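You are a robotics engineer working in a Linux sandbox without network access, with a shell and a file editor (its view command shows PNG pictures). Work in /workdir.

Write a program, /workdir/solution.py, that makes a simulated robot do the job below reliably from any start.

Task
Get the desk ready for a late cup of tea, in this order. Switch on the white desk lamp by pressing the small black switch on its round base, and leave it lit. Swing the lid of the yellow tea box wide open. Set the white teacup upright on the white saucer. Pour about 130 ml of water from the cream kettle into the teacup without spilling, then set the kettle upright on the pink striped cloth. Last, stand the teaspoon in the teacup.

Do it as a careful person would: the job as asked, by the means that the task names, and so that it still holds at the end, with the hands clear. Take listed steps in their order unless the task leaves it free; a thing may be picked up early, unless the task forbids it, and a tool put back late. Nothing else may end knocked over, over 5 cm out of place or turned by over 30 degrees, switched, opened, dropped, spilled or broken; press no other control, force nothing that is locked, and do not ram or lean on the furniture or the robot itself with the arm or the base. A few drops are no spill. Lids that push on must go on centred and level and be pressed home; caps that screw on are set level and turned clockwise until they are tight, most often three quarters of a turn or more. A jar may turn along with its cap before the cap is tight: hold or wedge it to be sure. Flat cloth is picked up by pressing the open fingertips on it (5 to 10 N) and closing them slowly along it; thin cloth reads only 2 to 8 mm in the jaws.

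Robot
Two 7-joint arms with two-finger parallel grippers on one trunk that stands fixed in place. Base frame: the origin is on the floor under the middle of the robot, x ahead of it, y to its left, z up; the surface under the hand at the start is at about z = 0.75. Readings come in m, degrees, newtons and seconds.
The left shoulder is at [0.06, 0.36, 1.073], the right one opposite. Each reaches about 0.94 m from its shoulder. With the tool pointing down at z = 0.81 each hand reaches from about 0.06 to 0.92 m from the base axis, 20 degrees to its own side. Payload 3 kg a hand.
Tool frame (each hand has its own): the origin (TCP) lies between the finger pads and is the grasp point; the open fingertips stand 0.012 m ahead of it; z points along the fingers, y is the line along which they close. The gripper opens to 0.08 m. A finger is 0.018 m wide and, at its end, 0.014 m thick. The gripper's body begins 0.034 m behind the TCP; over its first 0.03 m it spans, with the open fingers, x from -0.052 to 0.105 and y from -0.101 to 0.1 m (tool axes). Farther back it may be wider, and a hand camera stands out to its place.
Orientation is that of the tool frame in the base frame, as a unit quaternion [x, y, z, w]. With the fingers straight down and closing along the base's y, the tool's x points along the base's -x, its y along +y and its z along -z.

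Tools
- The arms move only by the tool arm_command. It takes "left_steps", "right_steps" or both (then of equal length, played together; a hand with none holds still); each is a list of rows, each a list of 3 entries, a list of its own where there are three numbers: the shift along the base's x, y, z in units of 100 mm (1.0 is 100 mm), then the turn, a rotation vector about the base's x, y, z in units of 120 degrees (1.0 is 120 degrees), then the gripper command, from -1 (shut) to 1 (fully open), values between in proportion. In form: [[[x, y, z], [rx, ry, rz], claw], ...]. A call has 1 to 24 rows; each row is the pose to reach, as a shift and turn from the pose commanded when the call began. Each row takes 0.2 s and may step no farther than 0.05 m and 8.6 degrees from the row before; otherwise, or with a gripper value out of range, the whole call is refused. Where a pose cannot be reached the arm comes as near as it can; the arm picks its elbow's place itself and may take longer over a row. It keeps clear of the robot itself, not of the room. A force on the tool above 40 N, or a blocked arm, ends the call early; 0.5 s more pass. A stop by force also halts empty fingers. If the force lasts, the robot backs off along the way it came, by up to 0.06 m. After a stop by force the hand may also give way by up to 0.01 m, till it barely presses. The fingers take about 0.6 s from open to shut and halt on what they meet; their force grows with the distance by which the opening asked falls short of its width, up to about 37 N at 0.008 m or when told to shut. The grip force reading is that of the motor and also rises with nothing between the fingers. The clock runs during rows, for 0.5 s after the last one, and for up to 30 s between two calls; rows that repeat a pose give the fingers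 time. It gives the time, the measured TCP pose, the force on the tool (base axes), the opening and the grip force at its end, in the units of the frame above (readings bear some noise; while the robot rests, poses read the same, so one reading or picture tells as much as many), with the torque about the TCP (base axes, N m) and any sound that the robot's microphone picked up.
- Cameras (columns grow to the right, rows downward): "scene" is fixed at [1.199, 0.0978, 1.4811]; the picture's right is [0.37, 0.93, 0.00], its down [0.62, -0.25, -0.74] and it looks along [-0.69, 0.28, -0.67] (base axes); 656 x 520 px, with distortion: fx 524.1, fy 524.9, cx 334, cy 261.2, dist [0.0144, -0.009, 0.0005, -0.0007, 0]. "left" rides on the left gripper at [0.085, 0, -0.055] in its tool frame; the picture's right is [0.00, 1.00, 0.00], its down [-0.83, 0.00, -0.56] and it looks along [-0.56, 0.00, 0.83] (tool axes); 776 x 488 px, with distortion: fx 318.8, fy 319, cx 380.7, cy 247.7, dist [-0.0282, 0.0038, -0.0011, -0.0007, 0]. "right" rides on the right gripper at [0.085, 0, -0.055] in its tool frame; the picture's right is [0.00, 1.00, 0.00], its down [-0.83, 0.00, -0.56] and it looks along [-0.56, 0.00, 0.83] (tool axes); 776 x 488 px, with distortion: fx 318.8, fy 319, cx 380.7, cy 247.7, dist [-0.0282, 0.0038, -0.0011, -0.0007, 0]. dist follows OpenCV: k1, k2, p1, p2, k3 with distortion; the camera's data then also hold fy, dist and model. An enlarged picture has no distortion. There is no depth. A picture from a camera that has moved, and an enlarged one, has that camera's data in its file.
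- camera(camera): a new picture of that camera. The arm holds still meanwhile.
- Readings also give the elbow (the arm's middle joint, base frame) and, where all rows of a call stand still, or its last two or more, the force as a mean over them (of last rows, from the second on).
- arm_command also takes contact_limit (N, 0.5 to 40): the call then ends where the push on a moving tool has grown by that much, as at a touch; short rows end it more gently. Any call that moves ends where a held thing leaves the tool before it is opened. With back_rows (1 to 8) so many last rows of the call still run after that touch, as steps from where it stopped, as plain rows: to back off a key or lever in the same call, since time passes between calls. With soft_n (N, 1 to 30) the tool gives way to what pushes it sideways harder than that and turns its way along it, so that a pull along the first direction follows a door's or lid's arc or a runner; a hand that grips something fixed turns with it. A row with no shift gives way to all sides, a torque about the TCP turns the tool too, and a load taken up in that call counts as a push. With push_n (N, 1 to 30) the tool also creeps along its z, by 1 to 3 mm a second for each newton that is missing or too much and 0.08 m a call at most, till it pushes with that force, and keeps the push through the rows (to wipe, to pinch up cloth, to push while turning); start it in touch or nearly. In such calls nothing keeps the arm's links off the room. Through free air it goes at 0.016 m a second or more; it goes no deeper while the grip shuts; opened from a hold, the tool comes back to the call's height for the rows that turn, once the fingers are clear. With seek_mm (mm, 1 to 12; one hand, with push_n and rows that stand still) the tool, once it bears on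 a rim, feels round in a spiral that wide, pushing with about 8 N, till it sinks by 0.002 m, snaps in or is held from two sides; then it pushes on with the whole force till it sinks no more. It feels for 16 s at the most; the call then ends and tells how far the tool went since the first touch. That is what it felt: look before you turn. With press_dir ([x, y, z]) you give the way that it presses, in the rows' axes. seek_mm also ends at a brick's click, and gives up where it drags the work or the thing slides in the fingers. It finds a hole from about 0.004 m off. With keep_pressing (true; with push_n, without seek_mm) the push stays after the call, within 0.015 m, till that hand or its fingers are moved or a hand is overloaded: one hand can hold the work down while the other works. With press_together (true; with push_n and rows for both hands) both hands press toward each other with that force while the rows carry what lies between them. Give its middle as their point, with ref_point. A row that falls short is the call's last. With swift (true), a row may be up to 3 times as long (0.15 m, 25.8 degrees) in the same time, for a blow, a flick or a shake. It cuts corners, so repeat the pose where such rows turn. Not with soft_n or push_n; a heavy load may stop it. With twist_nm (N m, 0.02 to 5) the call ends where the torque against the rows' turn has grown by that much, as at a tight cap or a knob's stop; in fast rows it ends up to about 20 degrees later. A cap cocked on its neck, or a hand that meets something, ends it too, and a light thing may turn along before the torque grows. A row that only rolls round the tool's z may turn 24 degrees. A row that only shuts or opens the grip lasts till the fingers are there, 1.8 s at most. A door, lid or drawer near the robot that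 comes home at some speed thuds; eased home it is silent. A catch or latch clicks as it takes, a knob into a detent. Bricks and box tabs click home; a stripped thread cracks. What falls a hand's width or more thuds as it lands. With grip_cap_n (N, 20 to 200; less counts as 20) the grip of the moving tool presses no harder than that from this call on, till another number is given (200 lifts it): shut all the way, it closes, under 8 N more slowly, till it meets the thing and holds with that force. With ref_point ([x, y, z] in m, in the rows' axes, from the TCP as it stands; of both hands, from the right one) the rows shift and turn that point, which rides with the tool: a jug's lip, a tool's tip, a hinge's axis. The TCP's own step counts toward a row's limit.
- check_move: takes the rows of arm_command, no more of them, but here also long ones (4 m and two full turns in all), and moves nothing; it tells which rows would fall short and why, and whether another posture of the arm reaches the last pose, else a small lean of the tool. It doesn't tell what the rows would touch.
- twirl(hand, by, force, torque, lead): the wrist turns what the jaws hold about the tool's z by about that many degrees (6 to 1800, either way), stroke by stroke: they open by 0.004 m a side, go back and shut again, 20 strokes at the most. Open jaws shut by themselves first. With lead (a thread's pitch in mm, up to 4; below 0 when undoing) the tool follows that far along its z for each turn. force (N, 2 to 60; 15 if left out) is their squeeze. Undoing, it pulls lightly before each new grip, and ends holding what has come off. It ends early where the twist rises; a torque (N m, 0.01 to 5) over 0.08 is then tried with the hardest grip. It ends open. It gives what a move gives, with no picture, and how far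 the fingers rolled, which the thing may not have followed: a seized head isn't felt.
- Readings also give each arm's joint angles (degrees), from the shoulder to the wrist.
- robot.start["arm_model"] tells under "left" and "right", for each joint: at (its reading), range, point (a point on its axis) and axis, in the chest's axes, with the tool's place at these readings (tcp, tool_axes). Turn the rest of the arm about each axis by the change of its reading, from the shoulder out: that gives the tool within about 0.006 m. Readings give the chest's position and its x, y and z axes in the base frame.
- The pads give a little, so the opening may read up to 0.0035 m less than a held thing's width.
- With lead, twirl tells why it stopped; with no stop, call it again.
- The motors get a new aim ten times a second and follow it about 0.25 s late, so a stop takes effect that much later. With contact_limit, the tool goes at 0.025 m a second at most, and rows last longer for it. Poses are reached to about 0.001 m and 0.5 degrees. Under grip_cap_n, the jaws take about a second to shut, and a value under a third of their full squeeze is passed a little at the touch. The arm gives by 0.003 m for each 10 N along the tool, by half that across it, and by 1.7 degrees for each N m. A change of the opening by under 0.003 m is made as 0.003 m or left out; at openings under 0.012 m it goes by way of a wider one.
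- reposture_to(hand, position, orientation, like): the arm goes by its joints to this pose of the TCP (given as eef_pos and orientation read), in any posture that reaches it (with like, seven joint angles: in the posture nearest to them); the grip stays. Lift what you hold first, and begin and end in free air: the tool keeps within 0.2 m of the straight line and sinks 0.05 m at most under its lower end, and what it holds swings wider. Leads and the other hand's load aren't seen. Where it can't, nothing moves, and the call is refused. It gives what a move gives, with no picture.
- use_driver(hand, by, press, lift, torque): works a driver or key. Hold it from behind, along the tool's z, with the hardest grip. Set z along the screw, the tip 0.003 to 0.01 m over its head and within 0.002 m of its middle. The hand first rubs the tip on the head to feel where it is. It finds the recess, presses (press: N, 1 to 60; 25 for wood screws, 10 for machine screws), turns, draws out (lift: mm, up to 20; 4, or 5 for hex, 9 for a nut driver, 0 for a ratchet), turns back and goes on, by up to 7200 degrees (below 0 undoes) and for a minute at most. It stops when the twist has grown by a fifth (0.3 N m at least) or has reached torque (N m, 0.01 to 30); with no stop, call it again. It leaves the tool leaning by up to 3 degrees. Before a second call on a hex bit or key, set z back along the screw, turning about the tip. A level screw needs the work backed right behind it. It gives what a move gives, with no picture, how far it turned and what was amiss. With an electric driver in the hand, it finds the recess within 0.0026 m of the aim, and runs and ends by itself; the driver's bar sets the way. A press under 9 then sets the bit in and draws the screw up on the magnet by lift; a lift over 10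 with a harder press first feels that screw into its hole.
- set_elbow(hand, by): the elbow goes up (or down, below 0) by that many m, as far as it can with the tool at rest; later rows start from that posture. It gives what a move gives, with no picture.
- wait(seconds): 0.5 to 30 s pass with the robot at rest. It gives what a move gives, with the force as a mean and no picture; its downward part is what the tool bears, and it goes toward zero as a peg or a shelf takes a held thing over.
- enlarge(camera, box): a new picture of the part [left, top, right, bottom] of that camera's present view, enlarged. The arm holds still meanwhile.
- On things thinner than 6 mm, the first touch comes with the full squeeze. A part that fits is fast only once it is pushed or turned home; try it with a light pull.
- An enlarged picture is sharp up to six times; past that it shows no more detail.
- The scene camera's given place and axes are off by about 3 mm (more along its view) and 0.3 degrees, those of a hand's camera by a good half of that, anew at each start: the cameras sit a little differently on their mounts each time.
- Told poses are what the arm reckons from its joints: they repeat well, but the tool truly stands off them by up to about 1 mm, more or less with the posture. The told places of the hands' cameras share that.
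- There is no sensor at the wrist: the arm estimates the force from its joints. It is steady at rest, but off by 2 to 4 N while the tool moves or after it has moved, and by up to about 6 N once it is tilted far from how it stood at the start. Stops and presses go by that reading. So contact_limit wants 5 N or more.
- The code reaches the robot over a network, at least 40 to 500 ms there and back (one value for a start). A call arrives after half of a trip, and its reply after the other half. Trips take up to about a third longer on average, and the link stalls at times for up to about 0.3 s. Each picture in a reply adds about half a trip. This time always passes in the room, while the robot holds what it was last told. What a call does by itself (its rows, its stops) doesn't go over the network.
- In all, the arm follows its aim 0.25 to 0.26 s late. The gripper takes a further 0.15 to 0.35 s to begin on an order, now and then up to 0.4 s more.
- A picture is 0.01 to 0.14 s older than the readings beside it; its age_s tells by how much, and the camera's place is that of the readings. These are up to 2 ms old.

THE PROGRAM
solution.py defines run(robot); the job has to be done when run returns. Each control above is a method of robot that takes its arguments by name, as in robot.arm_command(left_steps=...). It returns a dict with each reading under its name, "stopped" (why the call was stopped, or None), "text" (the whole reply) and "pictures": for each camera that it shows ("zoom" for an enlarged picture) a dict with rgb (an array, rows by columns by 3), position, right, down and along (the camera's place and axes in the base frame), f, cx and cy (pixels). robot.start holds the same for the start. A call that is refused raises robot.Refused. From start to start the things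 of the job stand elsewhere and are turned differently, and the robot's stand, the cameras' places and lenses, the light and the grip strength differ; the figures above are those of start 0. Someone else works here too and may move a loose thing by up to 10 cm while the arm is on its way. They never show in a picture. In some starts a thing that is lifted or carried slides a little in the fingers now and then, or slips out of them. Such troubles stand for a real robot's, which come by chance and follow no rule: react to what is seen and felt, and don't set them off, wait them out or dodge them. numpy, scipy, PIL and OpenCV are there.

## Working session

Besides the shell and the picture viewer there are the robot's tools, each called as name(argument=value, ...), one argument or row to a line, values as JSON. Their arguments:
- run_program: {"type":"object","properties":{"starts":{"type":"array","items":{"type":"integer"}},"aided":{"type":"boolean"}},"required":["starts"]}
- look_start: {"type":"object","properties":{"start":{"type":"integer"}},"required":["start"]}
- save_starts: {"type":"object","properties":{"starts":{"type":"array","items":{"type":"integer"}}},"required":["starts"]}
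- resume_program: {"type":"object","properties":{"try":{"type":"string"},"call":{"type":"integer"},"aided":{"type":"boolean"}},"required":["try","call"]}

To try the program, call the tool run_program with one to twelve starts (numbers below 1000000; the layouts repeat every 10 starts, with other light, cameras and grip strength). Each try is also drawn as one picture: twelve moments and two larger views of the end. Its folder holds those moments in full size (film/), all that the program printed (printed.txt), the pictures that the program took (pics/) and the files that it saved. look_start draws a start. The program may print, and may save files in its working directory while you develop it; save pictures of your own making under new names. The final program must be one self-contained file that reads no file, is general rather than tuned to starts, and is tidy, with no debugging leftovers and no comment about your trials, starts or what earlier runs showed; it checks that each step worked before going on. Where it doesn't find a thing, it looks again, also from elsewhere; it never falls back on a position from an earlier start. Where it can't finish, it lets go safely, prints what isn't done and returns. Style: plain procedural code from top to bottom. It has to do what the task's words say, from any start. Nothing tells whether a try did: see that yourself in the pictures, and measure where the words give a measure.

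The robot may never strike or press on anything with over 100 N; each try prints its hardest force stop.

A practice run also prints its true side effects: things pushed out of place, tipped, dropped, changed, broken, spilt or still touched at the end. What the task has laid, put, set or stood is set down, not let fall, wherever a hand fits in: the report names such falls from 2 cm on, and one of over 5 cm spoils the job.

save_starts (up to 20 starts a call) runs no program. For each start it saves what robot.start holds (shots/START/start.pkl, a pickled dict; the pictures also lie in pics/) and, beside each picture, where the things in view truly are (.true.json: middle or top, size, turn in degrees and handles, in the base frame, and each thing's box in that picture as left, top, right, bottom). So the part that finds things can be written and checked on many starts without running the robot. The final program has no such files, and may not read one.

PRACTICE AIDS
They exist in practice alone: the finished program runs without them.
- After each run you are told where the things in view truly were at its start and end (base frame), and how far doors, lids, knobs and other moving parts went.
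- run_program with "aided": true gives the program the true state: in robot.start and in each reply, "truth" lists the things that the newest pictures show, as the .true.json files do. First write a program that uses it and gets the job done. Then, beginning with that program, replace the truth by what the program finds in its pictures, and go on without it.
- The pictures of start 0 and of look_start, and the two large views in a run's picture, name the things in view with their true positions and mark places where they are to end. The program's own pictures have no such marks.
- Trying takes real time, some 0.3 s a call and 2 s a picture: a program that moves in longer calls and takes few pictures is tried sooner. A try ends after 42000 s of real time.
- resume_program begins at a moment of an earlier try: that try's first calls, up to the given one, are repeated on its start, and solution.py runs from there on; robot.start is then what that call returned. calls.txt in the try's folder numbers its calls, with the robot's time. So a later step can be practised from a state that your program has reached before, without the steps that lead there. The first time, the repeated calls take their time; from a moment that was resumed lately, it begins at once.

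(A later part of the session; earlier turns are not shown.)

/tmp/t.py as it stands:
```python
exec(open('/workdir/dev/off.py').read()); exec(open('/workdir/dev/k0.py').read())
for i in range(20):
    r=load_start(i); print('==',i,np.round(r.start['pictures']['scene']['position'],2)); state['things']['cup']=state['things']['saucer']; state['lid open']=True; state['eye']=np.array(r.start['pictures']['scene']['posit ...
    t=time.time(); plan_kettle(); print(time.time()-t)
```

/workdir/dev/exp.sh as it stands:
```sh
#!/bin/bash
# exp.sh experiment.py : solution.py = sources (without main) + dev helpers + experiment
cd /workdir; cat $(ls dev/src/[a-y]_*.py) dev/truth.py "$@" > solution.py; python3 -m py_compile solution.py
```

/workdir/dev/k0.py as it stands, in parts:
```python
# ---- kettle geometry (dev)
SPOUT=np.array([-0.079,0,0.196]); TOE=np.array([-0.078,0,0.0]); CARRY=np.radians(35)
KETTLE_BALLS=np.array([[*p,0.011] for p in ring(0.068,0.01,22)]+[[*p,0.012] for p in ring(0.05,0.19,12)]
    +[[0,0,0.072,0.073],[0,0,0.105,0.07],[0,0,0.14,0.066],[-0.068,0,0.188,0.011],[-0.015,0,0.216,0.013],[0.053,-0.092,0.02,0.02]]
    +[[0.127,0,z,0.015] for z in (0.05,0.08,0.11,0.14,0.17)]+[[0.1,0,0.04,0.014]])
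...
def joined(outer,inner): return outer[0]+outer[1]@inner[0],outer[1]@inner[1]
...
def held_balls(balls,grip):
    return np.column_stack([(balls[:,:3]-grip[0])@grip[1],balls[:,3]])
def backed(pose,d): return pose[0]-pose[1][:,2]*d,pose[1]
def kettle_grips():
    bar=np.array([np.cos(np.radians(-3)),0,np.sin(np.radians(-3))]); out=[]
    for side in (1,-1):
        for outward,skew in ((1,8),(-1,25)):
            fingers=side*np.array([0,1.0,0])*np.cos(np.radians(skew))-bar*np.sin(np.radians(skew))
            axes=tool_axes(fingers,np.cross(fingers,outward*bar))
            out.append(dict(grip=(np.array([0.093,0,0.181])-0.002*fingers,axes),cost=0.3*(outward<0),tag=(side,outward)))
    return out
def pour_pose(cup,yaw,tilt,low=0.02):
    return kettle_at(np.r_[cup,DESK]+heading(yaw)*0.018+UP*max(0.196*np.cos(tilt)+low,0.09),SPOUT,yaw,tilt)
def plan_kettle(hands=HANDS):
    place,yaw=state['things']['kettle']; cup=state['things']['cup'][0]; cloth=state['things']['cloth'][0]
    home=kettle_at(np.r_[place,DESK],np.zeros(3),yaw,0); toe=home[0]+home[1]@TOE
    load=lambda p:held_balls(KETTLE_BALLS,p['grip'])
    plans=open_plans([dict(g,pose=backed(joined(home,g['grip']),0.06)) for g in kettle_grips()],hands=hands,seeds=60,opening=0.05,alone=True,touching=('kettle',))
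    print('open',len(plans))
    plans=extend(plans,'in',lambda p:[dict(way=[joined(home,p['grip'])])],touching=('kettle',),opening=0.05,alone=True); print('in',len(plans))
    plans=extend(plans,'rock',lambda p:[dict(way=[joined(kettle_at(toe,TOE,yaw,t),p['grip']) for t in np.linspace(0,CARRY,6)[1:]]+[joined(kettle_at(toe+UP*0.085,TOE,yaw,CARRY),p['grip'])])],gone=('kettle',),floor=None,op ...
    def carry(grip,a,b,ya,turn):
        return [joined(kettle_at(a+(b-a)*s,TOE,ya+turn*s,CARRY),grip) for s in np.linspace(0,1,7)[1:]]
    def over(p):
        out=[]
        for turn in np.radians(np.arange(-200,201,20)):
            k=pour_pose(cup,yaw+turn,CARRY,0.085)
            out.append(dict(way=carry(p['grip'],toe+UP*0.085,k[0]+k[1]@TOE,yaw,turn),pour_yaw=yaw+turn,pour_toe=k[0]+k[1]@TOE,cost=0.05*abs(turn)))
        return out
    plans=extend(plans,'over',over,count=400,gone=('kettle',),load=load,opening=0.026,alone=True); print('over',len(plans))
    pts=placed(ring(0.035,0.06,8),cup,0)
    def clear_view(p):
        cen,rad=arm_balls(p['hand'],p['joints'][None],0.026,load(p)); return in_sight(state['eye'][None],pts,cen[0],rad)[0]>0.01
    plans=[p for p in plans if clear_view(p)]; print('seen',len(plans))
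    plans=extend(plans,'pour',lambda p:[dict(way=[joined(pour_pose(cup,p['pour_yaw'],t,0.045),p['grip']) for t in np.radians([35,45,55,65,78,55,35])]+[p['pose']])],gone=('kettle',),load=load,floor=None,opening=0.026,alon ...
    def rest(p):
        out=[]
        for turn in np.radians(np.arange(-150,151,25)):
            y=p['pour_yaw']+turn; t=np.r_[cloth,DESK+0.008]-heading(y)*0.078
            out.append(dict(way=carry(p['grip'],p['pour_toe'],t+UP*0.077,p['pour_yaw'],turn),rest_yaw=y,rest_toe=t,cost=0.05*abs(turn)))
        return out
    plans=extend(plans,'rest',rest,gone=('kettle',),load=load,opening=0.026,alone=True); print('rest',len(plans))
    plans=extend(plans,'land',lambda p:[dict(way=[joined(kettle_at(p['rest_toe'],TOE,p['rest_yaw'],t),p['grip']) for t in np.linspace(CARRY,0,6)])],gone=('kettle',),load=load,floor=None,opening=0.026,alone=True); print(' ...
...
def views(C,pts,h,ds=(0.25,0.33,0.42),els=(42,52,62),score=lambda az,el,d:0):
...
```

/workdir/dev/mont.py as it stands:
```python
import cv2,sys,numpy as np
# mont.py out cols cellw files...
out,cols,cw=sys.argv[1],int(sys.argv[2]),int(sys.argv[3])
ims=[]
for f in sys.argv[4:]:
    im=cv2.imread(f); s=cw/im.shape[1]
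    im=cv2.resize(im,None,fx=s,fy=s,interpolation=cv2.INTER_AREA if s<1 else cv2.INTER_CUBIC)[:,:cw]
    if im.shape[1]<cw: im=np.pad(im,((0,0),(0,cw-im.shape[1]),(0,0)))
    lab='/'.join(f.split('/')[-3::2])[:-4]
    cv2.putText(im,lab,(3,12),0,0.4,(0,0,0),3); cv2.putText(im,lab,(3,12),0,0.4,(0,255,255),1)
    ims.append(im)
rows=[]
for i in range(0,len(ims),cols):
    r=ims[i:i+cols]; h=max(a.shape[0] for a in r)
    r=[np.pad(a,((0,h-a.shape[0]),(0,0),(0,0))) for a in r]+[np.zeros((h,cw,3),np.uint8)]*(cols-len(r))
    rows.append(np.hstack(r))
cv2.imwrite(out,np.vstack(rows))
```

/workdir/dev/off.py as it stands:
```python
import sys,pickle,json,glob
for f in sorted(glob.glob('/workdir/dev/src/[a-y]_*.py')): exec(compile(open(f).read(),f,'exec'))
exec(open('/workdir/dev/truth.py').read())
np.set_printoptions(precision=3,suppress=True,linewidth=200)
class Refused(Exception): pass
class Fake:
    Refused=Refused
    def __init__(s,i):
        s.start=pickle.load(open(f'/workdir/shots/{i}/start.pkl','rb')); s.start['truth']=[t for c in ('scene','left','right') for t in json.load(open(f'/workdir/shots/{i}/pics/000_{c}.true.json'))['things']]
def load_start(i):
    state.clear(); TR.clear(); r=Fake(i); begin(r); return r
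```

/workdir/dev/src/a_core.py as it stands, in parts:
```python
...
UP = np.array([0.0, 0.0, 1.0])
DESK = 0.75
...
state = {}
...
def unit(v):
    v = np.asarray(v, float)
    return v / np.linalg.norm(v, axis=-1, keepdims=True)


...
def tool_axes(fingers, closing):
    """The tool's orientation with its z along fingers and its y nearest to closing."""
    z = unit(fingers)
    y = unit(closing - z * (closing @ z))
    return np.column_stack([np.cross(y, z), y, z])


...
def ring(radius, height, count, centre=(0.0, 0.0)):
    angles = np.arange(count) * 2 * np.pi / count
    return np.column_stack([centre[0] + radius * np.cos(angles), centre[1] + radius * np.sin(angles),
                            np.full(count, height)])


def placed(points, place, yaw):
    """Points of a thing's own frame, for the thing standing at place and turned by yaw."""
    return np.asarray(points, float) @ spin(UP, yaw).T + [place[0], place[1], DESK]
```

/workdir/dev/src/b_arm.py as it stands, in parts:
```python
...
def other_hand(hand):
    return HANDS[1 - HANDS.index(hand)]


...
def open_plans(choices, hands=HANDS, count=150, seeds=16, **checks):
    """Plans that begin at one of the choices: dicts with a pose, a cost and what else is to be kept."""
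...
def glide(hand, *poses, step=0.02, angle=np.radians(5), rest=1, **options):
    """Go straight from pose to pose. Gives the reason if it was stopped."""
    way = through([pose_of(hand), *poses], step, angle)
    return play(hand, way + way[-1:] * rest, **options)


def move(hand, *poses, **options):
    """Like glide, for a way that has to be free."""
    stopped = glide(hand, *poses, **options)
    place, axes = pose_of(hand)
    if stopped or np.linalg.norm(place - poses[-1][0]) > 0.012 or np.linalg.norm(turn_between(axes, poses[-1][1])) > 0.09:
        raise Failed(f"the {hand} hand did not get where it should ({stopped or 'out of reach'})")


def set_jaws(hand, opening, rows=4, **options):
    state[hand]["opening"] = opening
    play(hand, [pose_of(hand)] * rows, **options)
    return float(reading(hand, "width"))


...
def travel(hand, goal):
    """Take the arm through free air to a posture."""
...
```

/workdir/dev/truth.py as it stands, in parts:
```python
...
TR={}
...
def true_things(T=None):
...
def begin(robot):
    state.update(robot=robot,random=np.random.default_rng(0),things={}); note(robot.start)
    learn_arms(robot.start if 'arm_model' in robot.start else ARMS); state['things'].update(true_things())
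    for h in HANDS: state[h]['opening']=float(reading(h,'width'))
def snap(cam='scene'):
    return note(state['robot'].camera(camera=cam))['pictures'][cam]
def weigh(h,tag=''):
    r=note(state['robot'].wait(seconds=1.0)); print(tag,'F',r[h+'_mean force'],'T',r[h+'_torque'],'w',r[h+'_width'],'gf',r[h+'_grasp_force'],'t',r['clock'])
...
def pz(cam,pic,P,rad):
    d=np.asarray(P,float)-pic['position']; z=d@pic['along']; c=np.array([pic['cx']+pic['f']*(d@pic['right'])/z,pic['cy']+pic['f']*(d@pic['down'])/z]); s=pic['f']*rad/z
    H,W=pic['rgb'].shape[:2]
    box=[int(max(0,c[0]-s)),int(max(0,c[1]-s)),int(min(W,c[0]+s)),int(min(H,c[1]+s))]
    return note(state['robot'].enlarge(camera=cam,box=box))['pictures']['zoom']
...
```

resume_program(
  try="018_start2",
  call=41,
  aided=true,
)

```text
start 2: the program ran to its end; ended at 112 s after 36 calls; force stops 0; side effects: kettle tipped; kettle is still touched; picture: runs/019_start2/film.png
truly, at the start (base frame, m): desk lamp switch middle [0.893, -0.166, 0.772], slid to -0.0 (shut 0.0, open 0.002); tea box lid middle [0.649, -0.12, 0.8], turned to -0.0 degrees (shut 0.0, open 115.0); teacup middle [0.485, -0.103, 0.781], turned 21.0 degrees; saucer middle [0.57, -0.29, 0.76], turned -90.0 degrees; kettle middle [0.391, -0.29, 0.848], turned 0.0 degrees; dish cloth middle [0.41, -0.5, 0.753], its own corners [[0.334, -0.423, 0.751], [0.333, -0.43, 0.753], [0.337, -0.429, 0.754], [0.341, -0.426, 0.756]], 27% lying open; teaspoon middle [0.6, -0.44, 0.757], turned 90.0 degrees; kettle lid middle [0.363, -0.289, 0.949], turned to -0.0 degrees (shut 0.0, open 82.0); kettle switch middle [0.415, -0.387, 0.772], turned to -0.0 degrees (shut 0.0, open 14.0); scale power key middle [0.588, -0.554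, 0.766], slid to -0.0 (shut 0.0, open 0.002); tea box middle [0.65, -0.12, 0.774], turned -90.0 degrees
truly, at the end (base frame, m): desk lamp switch middle [0.893, -0.166, 0.772], slid to -0.0 (shut 0.0, open 0.002); tea box lid middle [0.649, -0.12, 0.8], turned to -0.0 degrees (shut 0.0, open 115.0); teacup middle [0.581, -0.286, 0.787], turned 19.0 degrees; saucer middle [0.57, -0.29, 0.76], turned -90.0 degrees; kettle middle [0.49, -0.425, 0.928], turned -121.0 degrees; dish cloth middle [0.41, -0.5, 0.753], its own corners [[0.334, -0.423, 0.751], [0.333, -0.43, 0.753], [0.337, -0.429, 0.754], [0.341, -0.426, 0.756]], 27% lying open; teaspoon middle [0.6, -0.44, 0.757], turned 90.0 degrees; kettle lid middle [0.536, -0.346, 0.978], turned to -0.0 degrees (shut 0.0, open 82.0); kettle switch middle [0.371, -0.439, 0.891], turned to -0.0 degrees (shut 0.0, open 14.0); tea box middle [0.65, -0.12, 0.774], turned -90.0 degrees; game console middle [0.74, -0.31, 0.767], turned -90.0 degrees; scale power key middle [0.588, -0.554, 0.766], slid to -0.0 (shut 0.0, open 0.002); scale tare key middle [0.573, -0.665, 0.766], slid to -0.0 (shut 0.0, open 0.002); desk scale middle [0.656, -0.62, 0.759], turned -98.0 degrees; wallet middle [0.775, -0.45, 0.759], turned -78.0 degrees; desk lamp middle [0.89, -0.081, 0.978], turned -145.0 degrees
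truly, parts that move: desk lamp switch slides from 0 (shut) to 2 (open) mm: -0 at the start, -0 to -0 on the way, -0 at the end; tea box lid turns from 0 (shut) to 115 (open) degrees: -0 at the start, -0 to -0 on the way, -0 at the end; kettle lid turns from 0 (shut) to 82 (open) degrees: -0 at the start, -0 to -0 on the way, -0 at the end; kettle switch turns from 0 (shut) to 14 (open) degrees: -0 at the start, -0 to -0 on the way, -0 at the end; scale power key slides from 0 (shut) to 2 (open) mm: -0 at the start, -0 to -0 on the way, -0 at the end; scale tare key slides from 0 (shut) to 2 (open) mm: -0 at the start, -0 to -0 on the way, -0 at the end
(50, 88.8, [-2.4, 1.9, -15.7], None, None) kettle {'centre': [0.486, -0.431, 0.929], 'yaw': -122.0, 'tilt': 51} {}
(53, 91.5, [-2.3, 1.8, -15.4], None, None) kettle {'centre': [0.486, -0.43, 0.928], 'yaw': -121.0, 'tilt': 54} {}
(55, 93.7, [-1.5, 2.8, -15.9], None, None) kettle {'centre': [0.488, -0.429, 0.928], 'yaw': -122.0, 'tilt': 56} {}
(57, 96.0, [-1.0, 2.5, -15.5], None, None) kettle {'centre': [0.486, -0.428, 0.927], 'yaw': -122.0, 'tilt': 58} {}
(59, 98.2, [-1.4, 2.8, -14.4], None, None) kettle {'centre': [0.488, -0.427, 0.926], 'yaw': -122.0, 'tilt': 60} {}
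(60, 100.1, [-2.4, 2.8, -15.5], None, None) kettle {'centre': [0.49, -0.426, 0.925], 'yaw': -122.0, 'tilt': 61} {}
(61, 101.9, [0.0, 1.8, -16.1], None, None) kettle {'centre': [0.491, -0.423, 0.924], 'yaw': -122.0, 'tilt': 60} {}
(62, 103.8, [-2.1, 2.2, -14.9], None, None) kettle {'centre': [0.492, -0.422, 0.923], 'yaw': -122.0, 'tilt': 60} {}
(63, 105.6, [-0.9, 1.9, -16.2], None, None) kettle {'centre': [0.495, -0.418, 0.921], 'yaw': -122.0, 'tilt': 59} {}
(64, 107.5, [-1.3, 2.0, -14.4], None, None) kettle {'centre': [0.495, -0.416, 0.92], 'yaw': -122.0, 'tilt': 60} {}
clock: 107.5
left_eef_pos: [0.525, -0.2137, 0.9438]
left_orientation: [0.493, 0.854, -0.083, 0.143]
left_force: [1.0, -1.4, -0.2]
left_torque: [0.14, 0.36, 0.31]
left_width: 0.0304
left_grasp_force: 0.0
left_joint angles: [32.3, 34.8, 20.7, 96.7, -14.5, 32.2, -1.3]
left_elbow: [0.2498, 0.2049, 1.2891]
right_eef_pos: [0.5168, -0.3828, 1.0138]
right_orientation: [0.031, 0.749, 0.347, -0.564]
right_force: [-1.3, 2.0, -14.4]
right_torque: [0.42, -0.45, 0.19]
right_width: 0.0262
right_grasp_force: 38.1
right_joint angles: [10.0, 43.0, -32.5, 84.9, 34.3, 142.0, -21.2]
right_elbow: [0.33, -0.3569, 1.257]
right joints allow a turn about the tool's z of: [130.0, -260.0]
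chest position: [0.0002, -0.0003, 1.073]
chest axes: [[1.0, 0.0, -0.0002], [0.0, 1.0, 0.0002], [0.0002, -0.0002, 1.0]]
 F [-1.42, 2.3, -15.99] T [0.16, 0.07, 0.02] w 0.0262 gf 38.0 t 111.6
 kettle {'centre': [0.49, -0.425, 0.928], 'yaw': -121.0, 'tilt': 46} {}
```

```bash
cd /workdir; ls runs/019_start2/pics/*zoom.png | wc -l; python3 dev/mont.py view/m.png 4 440 $(ls runs/019_start2/pics/*zoom.png | tail -12); cat runs/019_start2/pics/$(ls runs/019_start2/pics | grep zoom.json | tail -1)
```

```text
22
{"position": [0.4768, -0.1275, 0.9683], "right": [0.866, 0.5001, -0.0002], "down": [0.2989, -0.5174, 0.8018], "along": [0.4009, -0.6945, -0.5975], "f": 1012.6, "cx": 398.0, "cy": 343.2, "age_s": 0.02}
```

View /workdir/view/m.png

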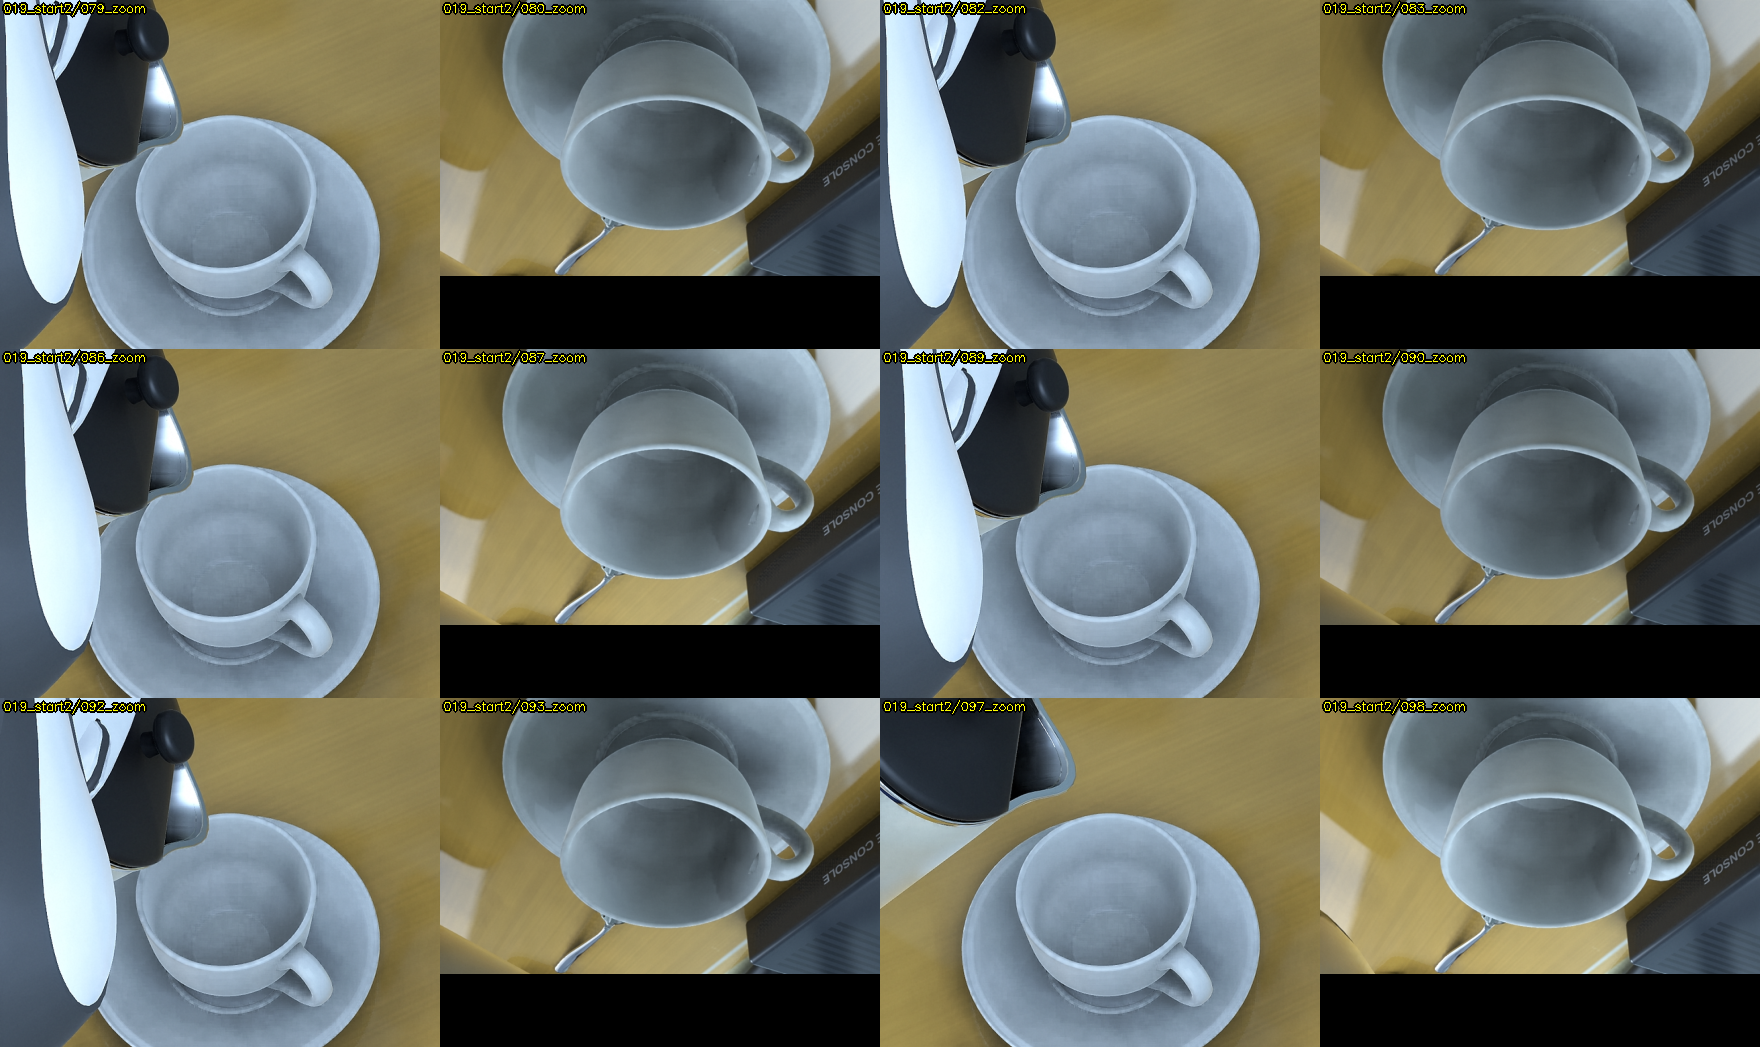

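```bash
cd /workdir
python3 - <<'E'
import numpy as np
z,x,y=np.meshgrid(np.arange(12.5,196,1.),np.arange(-79.5,80,1.),np.arange(-79.5,80,2.),indexing='ij')
r=75-(z-12)/184*16; m=x*x+y*y<r*r
for t in range(40,92,5):
    a=np.radians(t); h=(x+76)*np.sin(a)+(z-194)*np.cos(a); k=m&(h<0); print(t,round(k.sum()*2/1000),x[k].mean().round() if k.any() else 0,z[k].mean().round() if k.any() else 0)
E
python3 - <<'E'
s=open('/workdir/dev/k0.py').read()
a=s.index('def kettle_grips'); b=s.index('def pour_pose')
s=s[:a]+'''GZ=0.14
def kettle_grips():
    bar=unit([-0.055,0,1]); out=[]
    for side in (1,-1):
        for pitch,skew in ((0,20),(15,23),(30,26)):
            level=side*np.array([0,1.0,0])*np.cos(np.radians(skew))-np.cross([0,1,0],bar)*np.sin(np.radians(skew))
            fingers=level*np.cos(np.radians(pitch))-bar*np.sin(np.radians(pitch))
            axes=tool_axes(fingers,np.cross(level,bar))
            out.append(dict(grip=(np.array([0.125-0.055*(GZ-0.14),0,GZ])-0.003*fingers,axes),cost=0.005*pitch,tag=(side,pitch)))
    return out
'''+s[b:]
s=s.replace('CARRY=np.radians(35)','CARRY=np.radians(48)').replace('[35,45,55,65,78,55,35]','[48,55,65,75,85,65,48]').replace("opening=0.05","opening=0.045")
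open('/workdir/dev/k0.py','w').write(s)
E
sed -i 's/range(20)/(0,1,2,3,4,5,7,8,14,15)/' /tmp/t.py; python3 /tmp/t.py | tr '\n' ' ' | sed 's/==/\n==/g; s/left/\n   left/g; s/right/\n   right/g' | awk '/==/{n=0} {if(n<2)print; n++}'
```

```text
40 1790 -7.0 70.0
45 1619 -9.0 66.0
50 1391 -14.0 62.0
55 1126 -21.0 60.0
60 871 -29.0 58.0
65 639 -37.0 56.0
70 435 -44.0 54.0
75 262 -52.0 51.0
80 125 -59.0 46.0
85 31 -66.0 36.0
90 0 0 0

== 0 [1.2  0.1  1.48] open 49 in 49 rock 43 over 271 seen 156 pour 44 rest 60 land 30 out 30 
   left (1, 15) ease 0.80 cost 0.57 [121. -79. -79.] [ -5.  15.  -9. 140.  39.  95.  18.] 
== 1 [ 0.96 -0.44  1.79] open 39 in 17 rock 12 over 49 seen 48 pour 35 rest 60 land 34 out 30 
   right (1, 0) ease 0.19 cost 0.23 [177. 177. 152.] [ 33.  18.  29. 159. -47.  99.  -1.] 
== 2 [ 1.04 -0.47  1.66] open 150 in 60 rock 48 over 232 seen 162 pour 60 rest 60 land 52 out 50 
   right (-1, 0) ease 0.81 cost 0.34 [   0. -120. -120.] [ 32.  47.   4.  95. -43. 120. -20.] 
== 3 [ 0.8  -0.78  1.71] open 150 in 60 rock 51 over 321 seen 200 pour 60 rest 60 land 53 out 46 
   right (-1, 0) ease 0.81 cost 0.39 [   0. -140. -140.] [ 46.  51. -21.  93. -38. 109. -33.] 
== 4 [ 0.81 -0.78  1.66] open 150 in 60 rock 40 over 0 seen 0 pour 0 rest 0 land 0 out 0 1.2058510780334473 
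== 5 [1.21 0.31 1.59] open 83 in 60 rock 31 over 165 seen 104 pour 60 rest 60 land 14 out 14 
   left (1, 30) ease 0.81 cost 0.55 [ 45. -55. -80.] [ 20.  57.  -2.  56.  -1. 126.  -0.] 
== 7 [ 0.95 -0.64  1.66] open 27 in 0 rock 0 over 0 seen 0 pour 0 rest 0 land 0 out 0 0.1634814739227295 
== 8 [ 1.14 -0.35  1.54] open 150 in 60 rock 44 over 278 seen 203 pour 60 rest 60 land 51 out 48 
   right (1, 15) ease 0.81 cost 0.35 [ 80. 120. 120.] [ 32.  49.   4.  79.  24. 121.  19.] 
== 14 [0.37 0.55 1.42] open 150 in 60 rock 40 over 0 seen 0 pour 0 rest 0 land 0 out 0 1.0301074981689453 
== 15 [0.68 0.85 1.72] open 83 in 60 rock 31 over 169 seen 108 pour 60 rest 60 land 9 out 6 
   left (1, 30) ease 0.81 cost 0.58 [ 45. -55. -80.] [ 20.  57.  -2.  56.  -1. 126.   0.] 
```

```bash
cd /workdir && cat > dev/e11.py <<'E'
def kt(tag=''):
    t=TR['kettle']; print(tag,'      kettle',{k:v for k,v in t.items() if k not in('name','size','box','foot_top_z')},{k:v for k,v in TR['teacup'].items() if k not in('name','size','box','handles','foot_top_z','centre','yaw','tilt')})
def run(robot):
    begin(robot); state['eye']=np.array(snap()['position']); state['things'].update(true_things()); state['lid open']=True
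    p=plan_kettle()[0]; h=p['hand']; o=other_hand(h); cup=state['things']['cup'][0]; C=np.r_[cup,DESK+0.05]
    set_jaws(h,0.045); travel(h,p['first']); move(h,p['in'][0],step=0.01); set_jaws(h,0); weigh(h,'shut'); snap(h)
    for w in p['rock']:
        move(h,w,step=0.01,angle=0.03); weigh(h,'rock'); snap(); kt()
    state['carried']='kettle'; state[h]['load']=held_balls(KETTLE_BALLS,p['grip'])
    move(h,*p['over'],step=0.012,angle=0.05); weigh(h,'over'); snap(); kt()
    y=p['pour_yaw']; g=p['grip']
    print('PLAN',h,repr(y),p['tag'],cup)
    move(h,joined(pour_pose(cup,y,np.radians(52),0.04),g),step=0.005,angle=0.02)
    ch=views(C,placed(ring(0.03,0.06,6),cup,0),h,els=(45,55)); ch=[c for c in ch if c['pose'][1][2,0]>0.3]
    v=open_plans(ch,hands=(o,),seeds=6)
    print([(np.round(p['v'],2),round(float(p['ease']),2)) for p in v[:5]])
    travel(o,v[0]['first'])
    for t in (55,):
        move(h,joined(pour_pose(cup,y,np.radians(t),0.04),g),step=0.005,angle=0.02); weigh(h,t); pic=snap(o); kt(); pz(o,pic,C+UP*0.04,0.08); pz('scene',snap(),C+UP*0.04,0.08)
E
sed -i "s/print('open',len(plans))/pass/; s/; print('[a-z]*',len(plans))//" dev/k0.py
dev/exp.sh dev/k0.py dev/e11.py
```

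```text
(no output)
```

resume_program(
  try="015_start2",
  call=20,
  aided=true,
)

```text
start 2: the program ran to its end; ended at 98 s after 39 calls; force stops 0; side effects: kettle tipped; kettle is still touched; picture: runs/020_start2/film.png
truly, at the start (base frame, m): desk lamp switch middle [0.893, -0.166, 0.772], slid to -0.0 (shut 0.0, open 0.002); tea box lid middle [0.649, -0.12, 0.8], turned to -0.0 degrees (shut 0.0, open 115.0); teacup middle [0.485, -0.103, 0.781], turned 21.0 degrees; saucer middle [0.57, -0.29, 0.76], turned -90.0 degrees; kettle middle [0.391, -0.29, 0.848], turned 0.0 degrees; dish cloth middle [0.41, -0.5, 0.753], its own corners [[0.334, -0.423, 0.751], [0.333, -0.43, 0.753], [0.337, -0.429, 0.754], [0.341, -0.426, 0.756]], 27% lying open; teaspoon middle [0.6, -0.44, 0.757], turned 90.0 degrees; kettle lid middle [0.363, -0.289, 0.949], turned to -0.0 degrees (shut 0.0, open 82.0); kettle switch middle [0.415, -0.387, 0.772], turned to -0.0 degrees (shut 0.0, open 14.0); scale power key middle [0.588, -0.554, 0.766], slid to -0.0 (shut 0.0, open 0.002); tea box middle [0.65, -0.12, 0.774], turned -90.0 degrees
truly, at the end (base frame, m): desk lamp switch middle [0.893, -0.166, 0.772], slid to -0.0 (shut 0.0, open 0.002); tea box lid middle [0.649, -0.12, 0.8], turned to -0.0 degrees (shut 0.0, open 115.0); teacup middle [0.581, -0.286, 0.787], turned 19.0 degrees; saucer middle [0.57, -0.29, 0.76], turned -90.0 degrees; kettle middle [0.491, -0.435, 0.938], turned -125.0 degrees; dish cloth middle [0.41, -0.5, 0.753], its own corners [[0.334, -0.423, 0.751], [0.333, -0.43, 0.753], [0.337, -0.429, 0.754], [0.341, -0.426, 0.756]], 27% lying open; teaspoon middle [0.6, -0.44, 0.757], turned 90.0 degrees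; kettle lid middle [0.536, -0.347, 0.971], turned to -0.0 degrees (shut 0.0, open 82.0); kettle switch middle [0.372, -0.458, 0.909], turned to -0.0 degrees (shut 0.0, open 14.0); tea box middle [0.65, -0.12, 0.774], turned -90.0 degrees; game console middle [0.74, -0.31, 0.767], turned -90.0 degrees; scale power key middle [0.588, -0.554, 0.766], slid to -0.0 (shut 0.0, open 0.002); scale tare key middle [0.573, -0.665, 0.766], slid to -0.0 (shut 0.0, open 0.002); desk scale middle [0.656, -0.62, 0.759], turned -98.0 degrees; desk lamp middle [0.89, -0.081, 0.978], turned -145.0 degrees; wallet middle [0.775, -0.45, 0.759], turned -78.0 degrees
truly, parts that move: desk lamp switch slides from 0 (shut) to 2 (open) mm: -0 at the start, -0 to -0 on the way, -0 at the end; tea box lid turns from 0 (shut) to 115 (open) degrees: -0 at the start, -0 to -0 on the way, -0 at the end; kettle lid turns from 0 (shut) to 82 (open) degrees: -0 at the start, -0 to -0 on the way, -0 at the end; kettle switch turns from 0 (shut) to 14 (open) degrees: -0 at the start, -0 to -0 on the way, -0 at the end; scale power key slides from 0 (shut) to 2 (open) mm: -0 at the start, -0 to -0 on the way, -0 at the end; scale tare key slides from 0 (shut) to 2 (open) mm: -0 at the start, -0 to -0 on the way, -0 at the end
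right (-1, 0) ease 0.81 cost 0.34 [   0. -120. -120.] [ 32.  47.   4.  95. -43. 120. -20.]
right (-1, 0) ease 0.81 cost 0.35 [   0. -100. -100.] [ 25.  48.  12.  94. -46. 123. -17.]
right (-1, 0) ease 0.81 cost 0.35 [   0. -100. -100.] [ 32.  47.   4.  95. -43. 120. -20.]
shut F [-0.65, 2.01, 3.21] T [0.42, -0.05, -0.15] w 0.0227 gf 37.4 t 47.9
rock F [1.91, 0.69, -7.43] T [0.31, -0.43, -0.44] w 0.0227 gf 38.3 t 52.0
       kettle {'centre': [0.378, -0.29, 0.864], 'yaw': 0.0, 'tilt': 10, 'handles': [[0.468, -0.29, 0.895]]} {}
rock F [1.95, 0.41, -11.21] T [0.12, -0.92, -0.05] w 0.0227 gf 37.6 t 56.0
       kettle {'centre': [0.357, -0.289, 0.878], 'yaw': -1.0, 'tilt': 20, 'handles': [[0.439, -0.29, 0.924]]} {}
rock F [1.4, 1.95, -11.83] T [0.03, -0.88, -0.15] w 0.0227 gf 37.6 t 60.1
       kettle {'centre': [0.336, -0.282, 0.889], 'yaw': -4.0, 'tilt': 31, 'handles': [[0.409, -0.289, 0.949]]} {}
rock F [3.31, 0.97, -12.24] T [0.12, -0.6, -0.4] w 0.0227 gf 37.9 t 64.1
       kettle {'centre': [0.312, -0.282, 0.896], 'yaw': -4.0, 'tilt': 40, 'handles': [[0.374, -0.289, 0.967]]} {}
rock F [2.49, 0.98, -11.44] T [0.22, -0.23, -0.3] w 0.0227 gf 37.9 t 68.2
       kettle {'centre': [0.287, -0.284, 0.897], 'yaw': -4.0, 'tilt': 50, 'handles': [[0.336, -0.289, 0.978]]} {}
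rock F [1.69, 0.79, -11.01] T [0.11, -0.31, -0.37] w 0.0227 gf 38.1 t 72.8
       kettle {'centre': [0.287, -0.283, 0.983], 'yaw': -4.0, 'tilt': 50, 'handles': [[0.336, -0.289, 1.064]]} {}
over F [-1.43, 3.51, -15.59] T [-0.31, 0.39, 0.12] w 0.0227 gf 38.2 t 84.9
       kettle {'centre': [0.489, -0.439, 0.983], 'yaw': -124.0, 'tilt': 50, 'handles': [[0.459, -0.479, 1.064]]} {}
PLAN right np.float64(-2.0943951023931953) (-1, 0) [ 0.56870826 -0.29023239]
[(array([120.  ,  45.  ,   0.25]), 1.0), (array([120.  ,  45.  ,   0.25]), 1.0), (array([120.  ,  55.  ,   0.25]), 1.0), (array([120.  ,  55.  ,   0.25]), 1.0), (array([105.  ,  55.  ,   0.25]), 1.0)]
55 F [-2.0, 1.92, -15.73] T [-0.07, 0.14, 0.03] w 0.0227 gf 38.2 t 96.4
       kettle {'centre': [0.491, -0.435, 0.938], 'yaw': -125.0, 'tilt': 57, 'handles': [[0.466, -0.466, 1.024]]} {}
```

```bash
cd /workdir && tail -6 runs/020_start2/calls.txt; cat > dev/e12.py <<'E'
def kt(tag=''):
    t=TR['kettle']; print(tag,'kettle',{k:v for k,v in t.items() if k not in('name','size','box','foot_top_z','handles')},{k:v for k,v in TR['teacup'].items() if k not in('name','size','box','handles','foot_top_z','centre','yaw','tilt')})
def run(robot):
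    begin(robot); h='right'; o='left'
    g=[g for g in kettle_grips() if g['tag']==(-1,0)][0]['grip']
    cup=np.array([0.5687,-0.290]); C=np.r_[cup,DESK+0.05]; y=np.radians(-120); state[h]['opening']=0
    sp=snap(); lp=snap(o)
    for t in (58,60,62,63,64,65,66,67,68,69):
        glide(h,joined(pour_pose(cup,y,np.radians(t),0.03),g),step=0.005,angle=0.01); r=state['readings']
        pz('scene',sp,C+UP*0.03,0.085); pz(o,lp,C,0.07); kt((t,r['clock'],r['right_force'],r['right_torque'],[l for l in r['text'].split('\n') if 'ound' in l]))
    glide(h,joined(pour_pose(cup,y,np.radians(58),0.03),g),step=0.01,angle=0.05); weigh(h)
    pz('scene',sp,C+UP*0.03,0.085); pz(o,lp,C,0.07); kt()
E
dev/exp.sh dev/k0.py dev/e12.py
```

```text
54 94.7 s arm_command
55 96.4 s wait
56 96.6 s camera
57 96.8 s enlarge
58 97.1 s camera
59 97.4 s enlarge
```

resume_program(
  try="020_start2",
  call=55,
  aided=true,
)

```text
start 2: the program ran to its end; ended at 122 s after 36 calls; force stops 0; side effects: kettle tipped; kettle is still touched; picture: runs/021_start2/film.png
truly, at the start (base frame, m): desk lamp switch middle [0.893, -0.166, 0.772], slid to -0.0 (shut 0.0, open 0.002); tea box lid middle [0.649, -0.12, 0.8], turned to -0.0 degrees (shut 0.0, open 115.0); teacup middle [0.485, -0.103, 0.781], turned 21.0 degrees; saucer middle [0.57, -0.29, 0.76], turned -90.0 degrees; kettle middle [0.391, -0.29, 0.848], turned 0.0 degrees; dish cloth middle [0.41, -0.5, 0.753], its own corners [[0.334, -0.423, 0.751], [0.333, -0.43, 0.753], [0.337, -0.429, 0.754], [0.341, -0.426, 0.756]], 27% lying open; teaspoon middle [0.6, -0.44, 0.757], turned 90.0 degrees; kettle lid middle [0.363, -0.289, 0.949], turned to -0.0 degrees (shut 0.0, open 82.0); kettle switch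 middle [0.415, -0.387, 0.772], turned to -0.0 degrees (shut 0.0, open 14.0); scale power key middle [0.588, -0.554, 0.766], slid to -0.0 (shut 0.0, open 0.002); tea box middle [0.65, -0.12, 0.774], turned -90.0 degrees
truly, at the end (base frame, m): desk lamp switch middle [0.893, -0.166, 0.772], slid to -0.0 (shut 0.0, open 0.002); tea box lid middle [0.649, -0.12, 0.8], turned to -0.0 degrees (shut 0.0, open 115.0); teacup middle [0.581, -0.286, 0.787], turned 19.0 degrees; saucer middle [0.57, -0.29, 0.76], turned -90.0 degrees; kettle middle [0.491, -0.433, 0.927], turned -125.0 degrees; dish cloth middle [0.41, -0.5, 0.753], its own corners [[0.334, -0.423, 0.751], [0.333, -0.43, 0.753], [0.337, -0.429, 0.754], [0.341, -0.426, 0.756]], 27% lying open; teaspoon middle [0.6, -0.44, 0.757], turned 90.0 degrees; kettle lid middle [0.537, -0.344, 0.954], turned to -0.0 degrees (shut 0.0, open 82.0); kettle switch middle [0.371, -0.457, 0.901], turned to -0.0 degrees (shut 0.0, open 14.0); tea box middle [0.65, -0.12, 0.774], turned -90.0 degrees; game console middle [0.74, -0.31, 0.767], turned -90.0 degrees; scale power key middle [0.588, -0.554, 0.766], slid to -0.0 (shut 0.0, open 0.002); scale tare key middle [0.573, -0.665, 0.766], slid to -0.0 (shut 0.0, open 0.002); desk scale middle [0.656, -0.62, 0.759], turned -98.0 degrees; desk lamp middle [0.89, -0.081, 0.978], turned -145.0 degrees; wallet middle [0.775, -0.45, 0.759], turned -78.0 degrees
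truly, parts that move: desk lamp switch slides from 0 (shut) to 2 (open) mm: -0 at the start, -0 to -0 on the way, -0 at the end; tea box lid turns from 0 (shut) to 115 (open) degrees: -0 at the start, -0 to -0 on the way, -0 at the end; kettle lid turns from 0 (shut) to 82 (open) degrees: -0 at the start, -0 to -0 on the way, -0 at the end; kettle switch turns from 0 (shut) to 14 (open) degrees: -0 at the start, -0 to -0 on the way, -0 at the end; scale power key slides from 0 (shut) to 2 (open) mm: -0 at the start, -0 to -0 on the way, -0 at the end; scale tare key slides from 0 (shut) to 2 (open) mm: -0 at the start, -0 to -0 on the way, -0 at the end
(58, 99.0, [-2.4, 2.2, -15.7], [-0.14, 0.16, 0.02], []) kettle {'centre': [0.492, -0.434, 0.927], 'yaw': -125.0, 'tilt': 59} {}
(60, 101.3, [-2.2, 1.9, -15.7], [0.01, 0.05, -0.05], []) kettle {'centre': [0.492, -0.433, 0.926], 'yaw': -126.0, 'tilt': 62} {}
(62, 103.5, [-1.1, 2.7, -15.6], [-0.06, 0.1, 0.12], []) kettle {'centre': [0.494, -0.43, 0.925], 'yaw': -126.0, 'tilt': 63} {}
(63, 105.4, [-1.3, 1.2, -15.0], [-0.09, -0.05, -0.07], []) kettle {'centre': [0.494, -0.431, 0.924], 'yaw': -126.0, 'tilt': 65} {}
(64, 107.2, [-2.8, 1.9, -16.6], [0.17, -0.11, -0.02], []) kettle {'centre': [0.495, -0.428, 0.924], 'yaw': -126.0, 'tilt': 65} {}
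(65, 109.3, [-2.5, 1.6, -16.4], [0.09, -0.02, -0.03], []) kettle {'centre': [0.495, -0.428, 0.923], 'yaw': -127.0, 'tilt': 66} {}
(66, 111.2, [-3.1, 1.7, -15.6], [0.16, -0.07, -0.05], []) kettle {'centre': [0.496, -0.427, 0.923], 'yaw': -127.0, 'tilt': 67} {}
(67, 113.2, [-1.4, 1.9, -16.3], [0.19, 0.0, 0.05], []) kettle {'centre': [0.496, -0.426, 0.922], 'yaw': -127.0, 'tilt': 68} {}
(68, 115.1, [-2.9, 1.8, -15.6], [0.14, -0.2, -0.14], []) kettle {'centre': [0.497, -0.424, 0.922], 'yaw': -127.0, 'tilt': 69} {}
(69, 117.1, [-1.7, 2.0, -14.9], [0.13, -0.11, 0.08], []) kettle {'centre': [0.497, -0.424, 0.92], 'yaw': -127.0, 'tilt': 70} {}
 F [-1.48, 1.58, -15.57] T [-0.1, 0.32, -0.1] w 0.0227 gf 37.6 t 121.2
 kettle {'centre': [0.491, -0.433, 0.927], 'yaw': -125.0, 'tilt': 59} {}
```

```bash
cd /workdir; python3 dev/mont.py view/m.png 4 440 $(ls runs/021_start2/pics/*zoom.png | tail -12)
```

```text
(no output)
```

View /workdir/view/m.png

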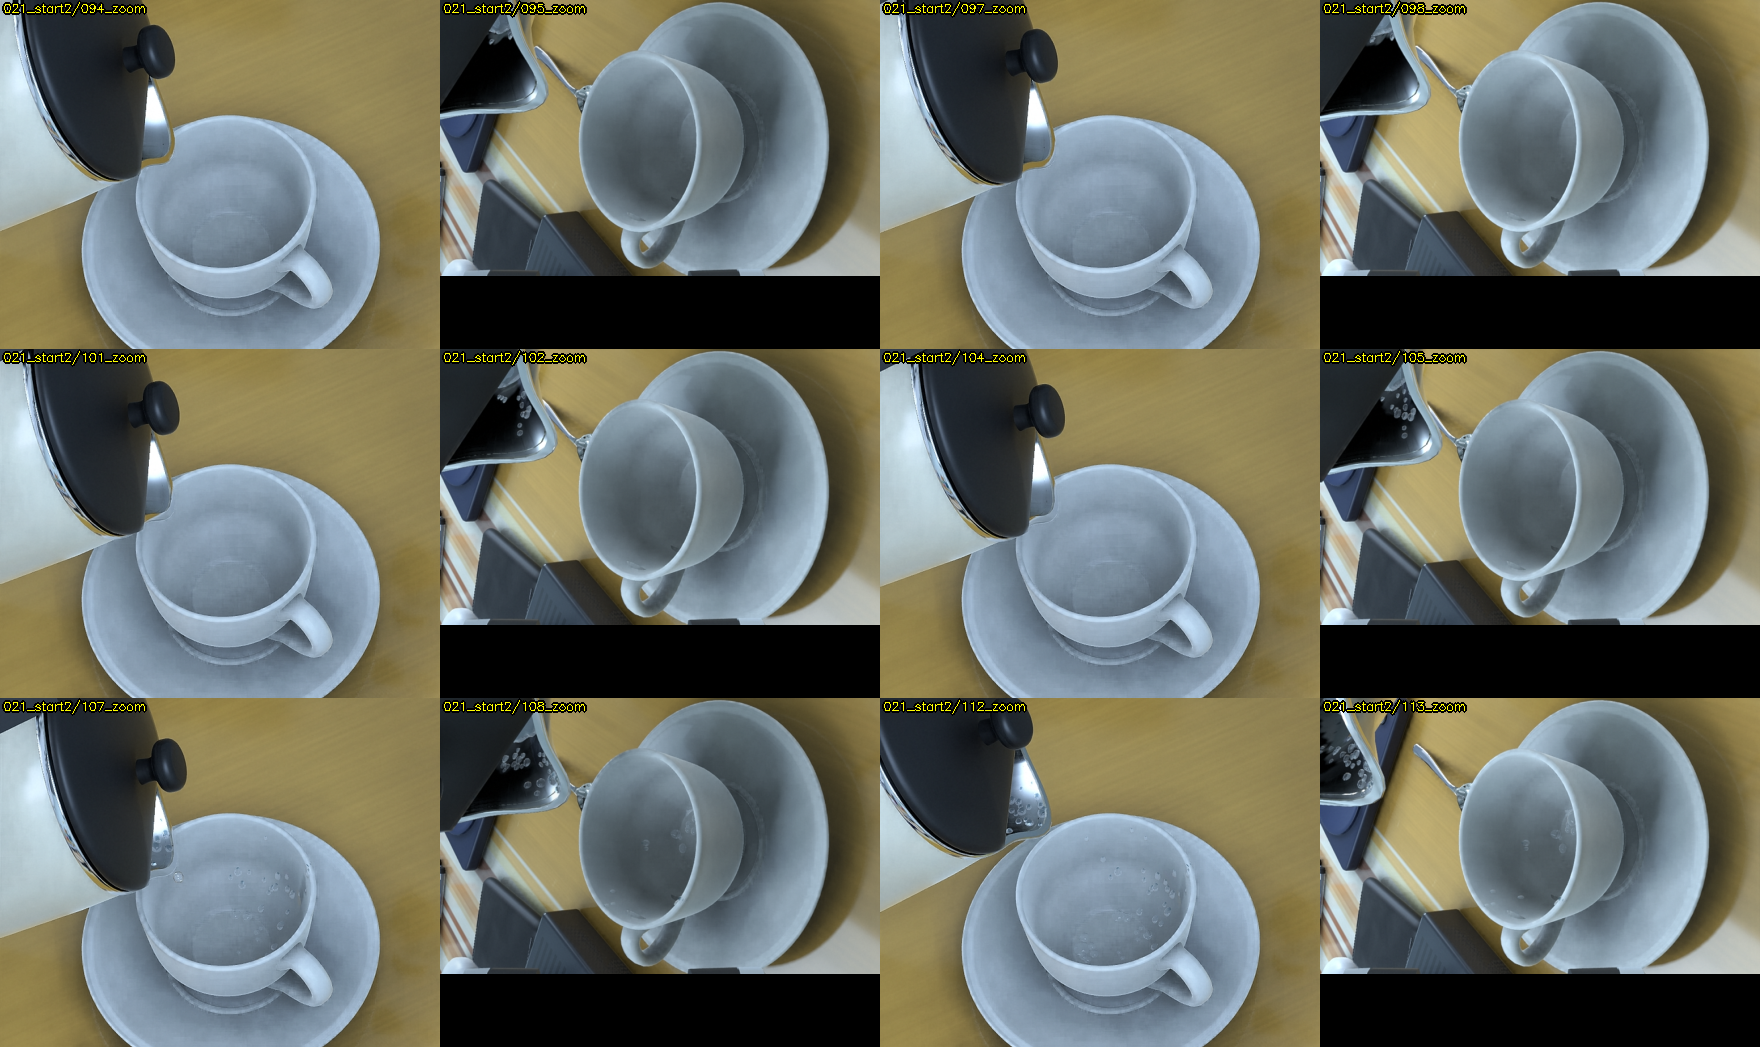

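```bash
cd /workdir && sed -i 's/(58,60,62,63,64,65,66,67,68,69)/(60,64,67,68,69,70,71,71,72,72,73,73)/' dev/e12.py && dev/exp.sh dev/k0.py dev/e12.py
```

```text
(no output)
```

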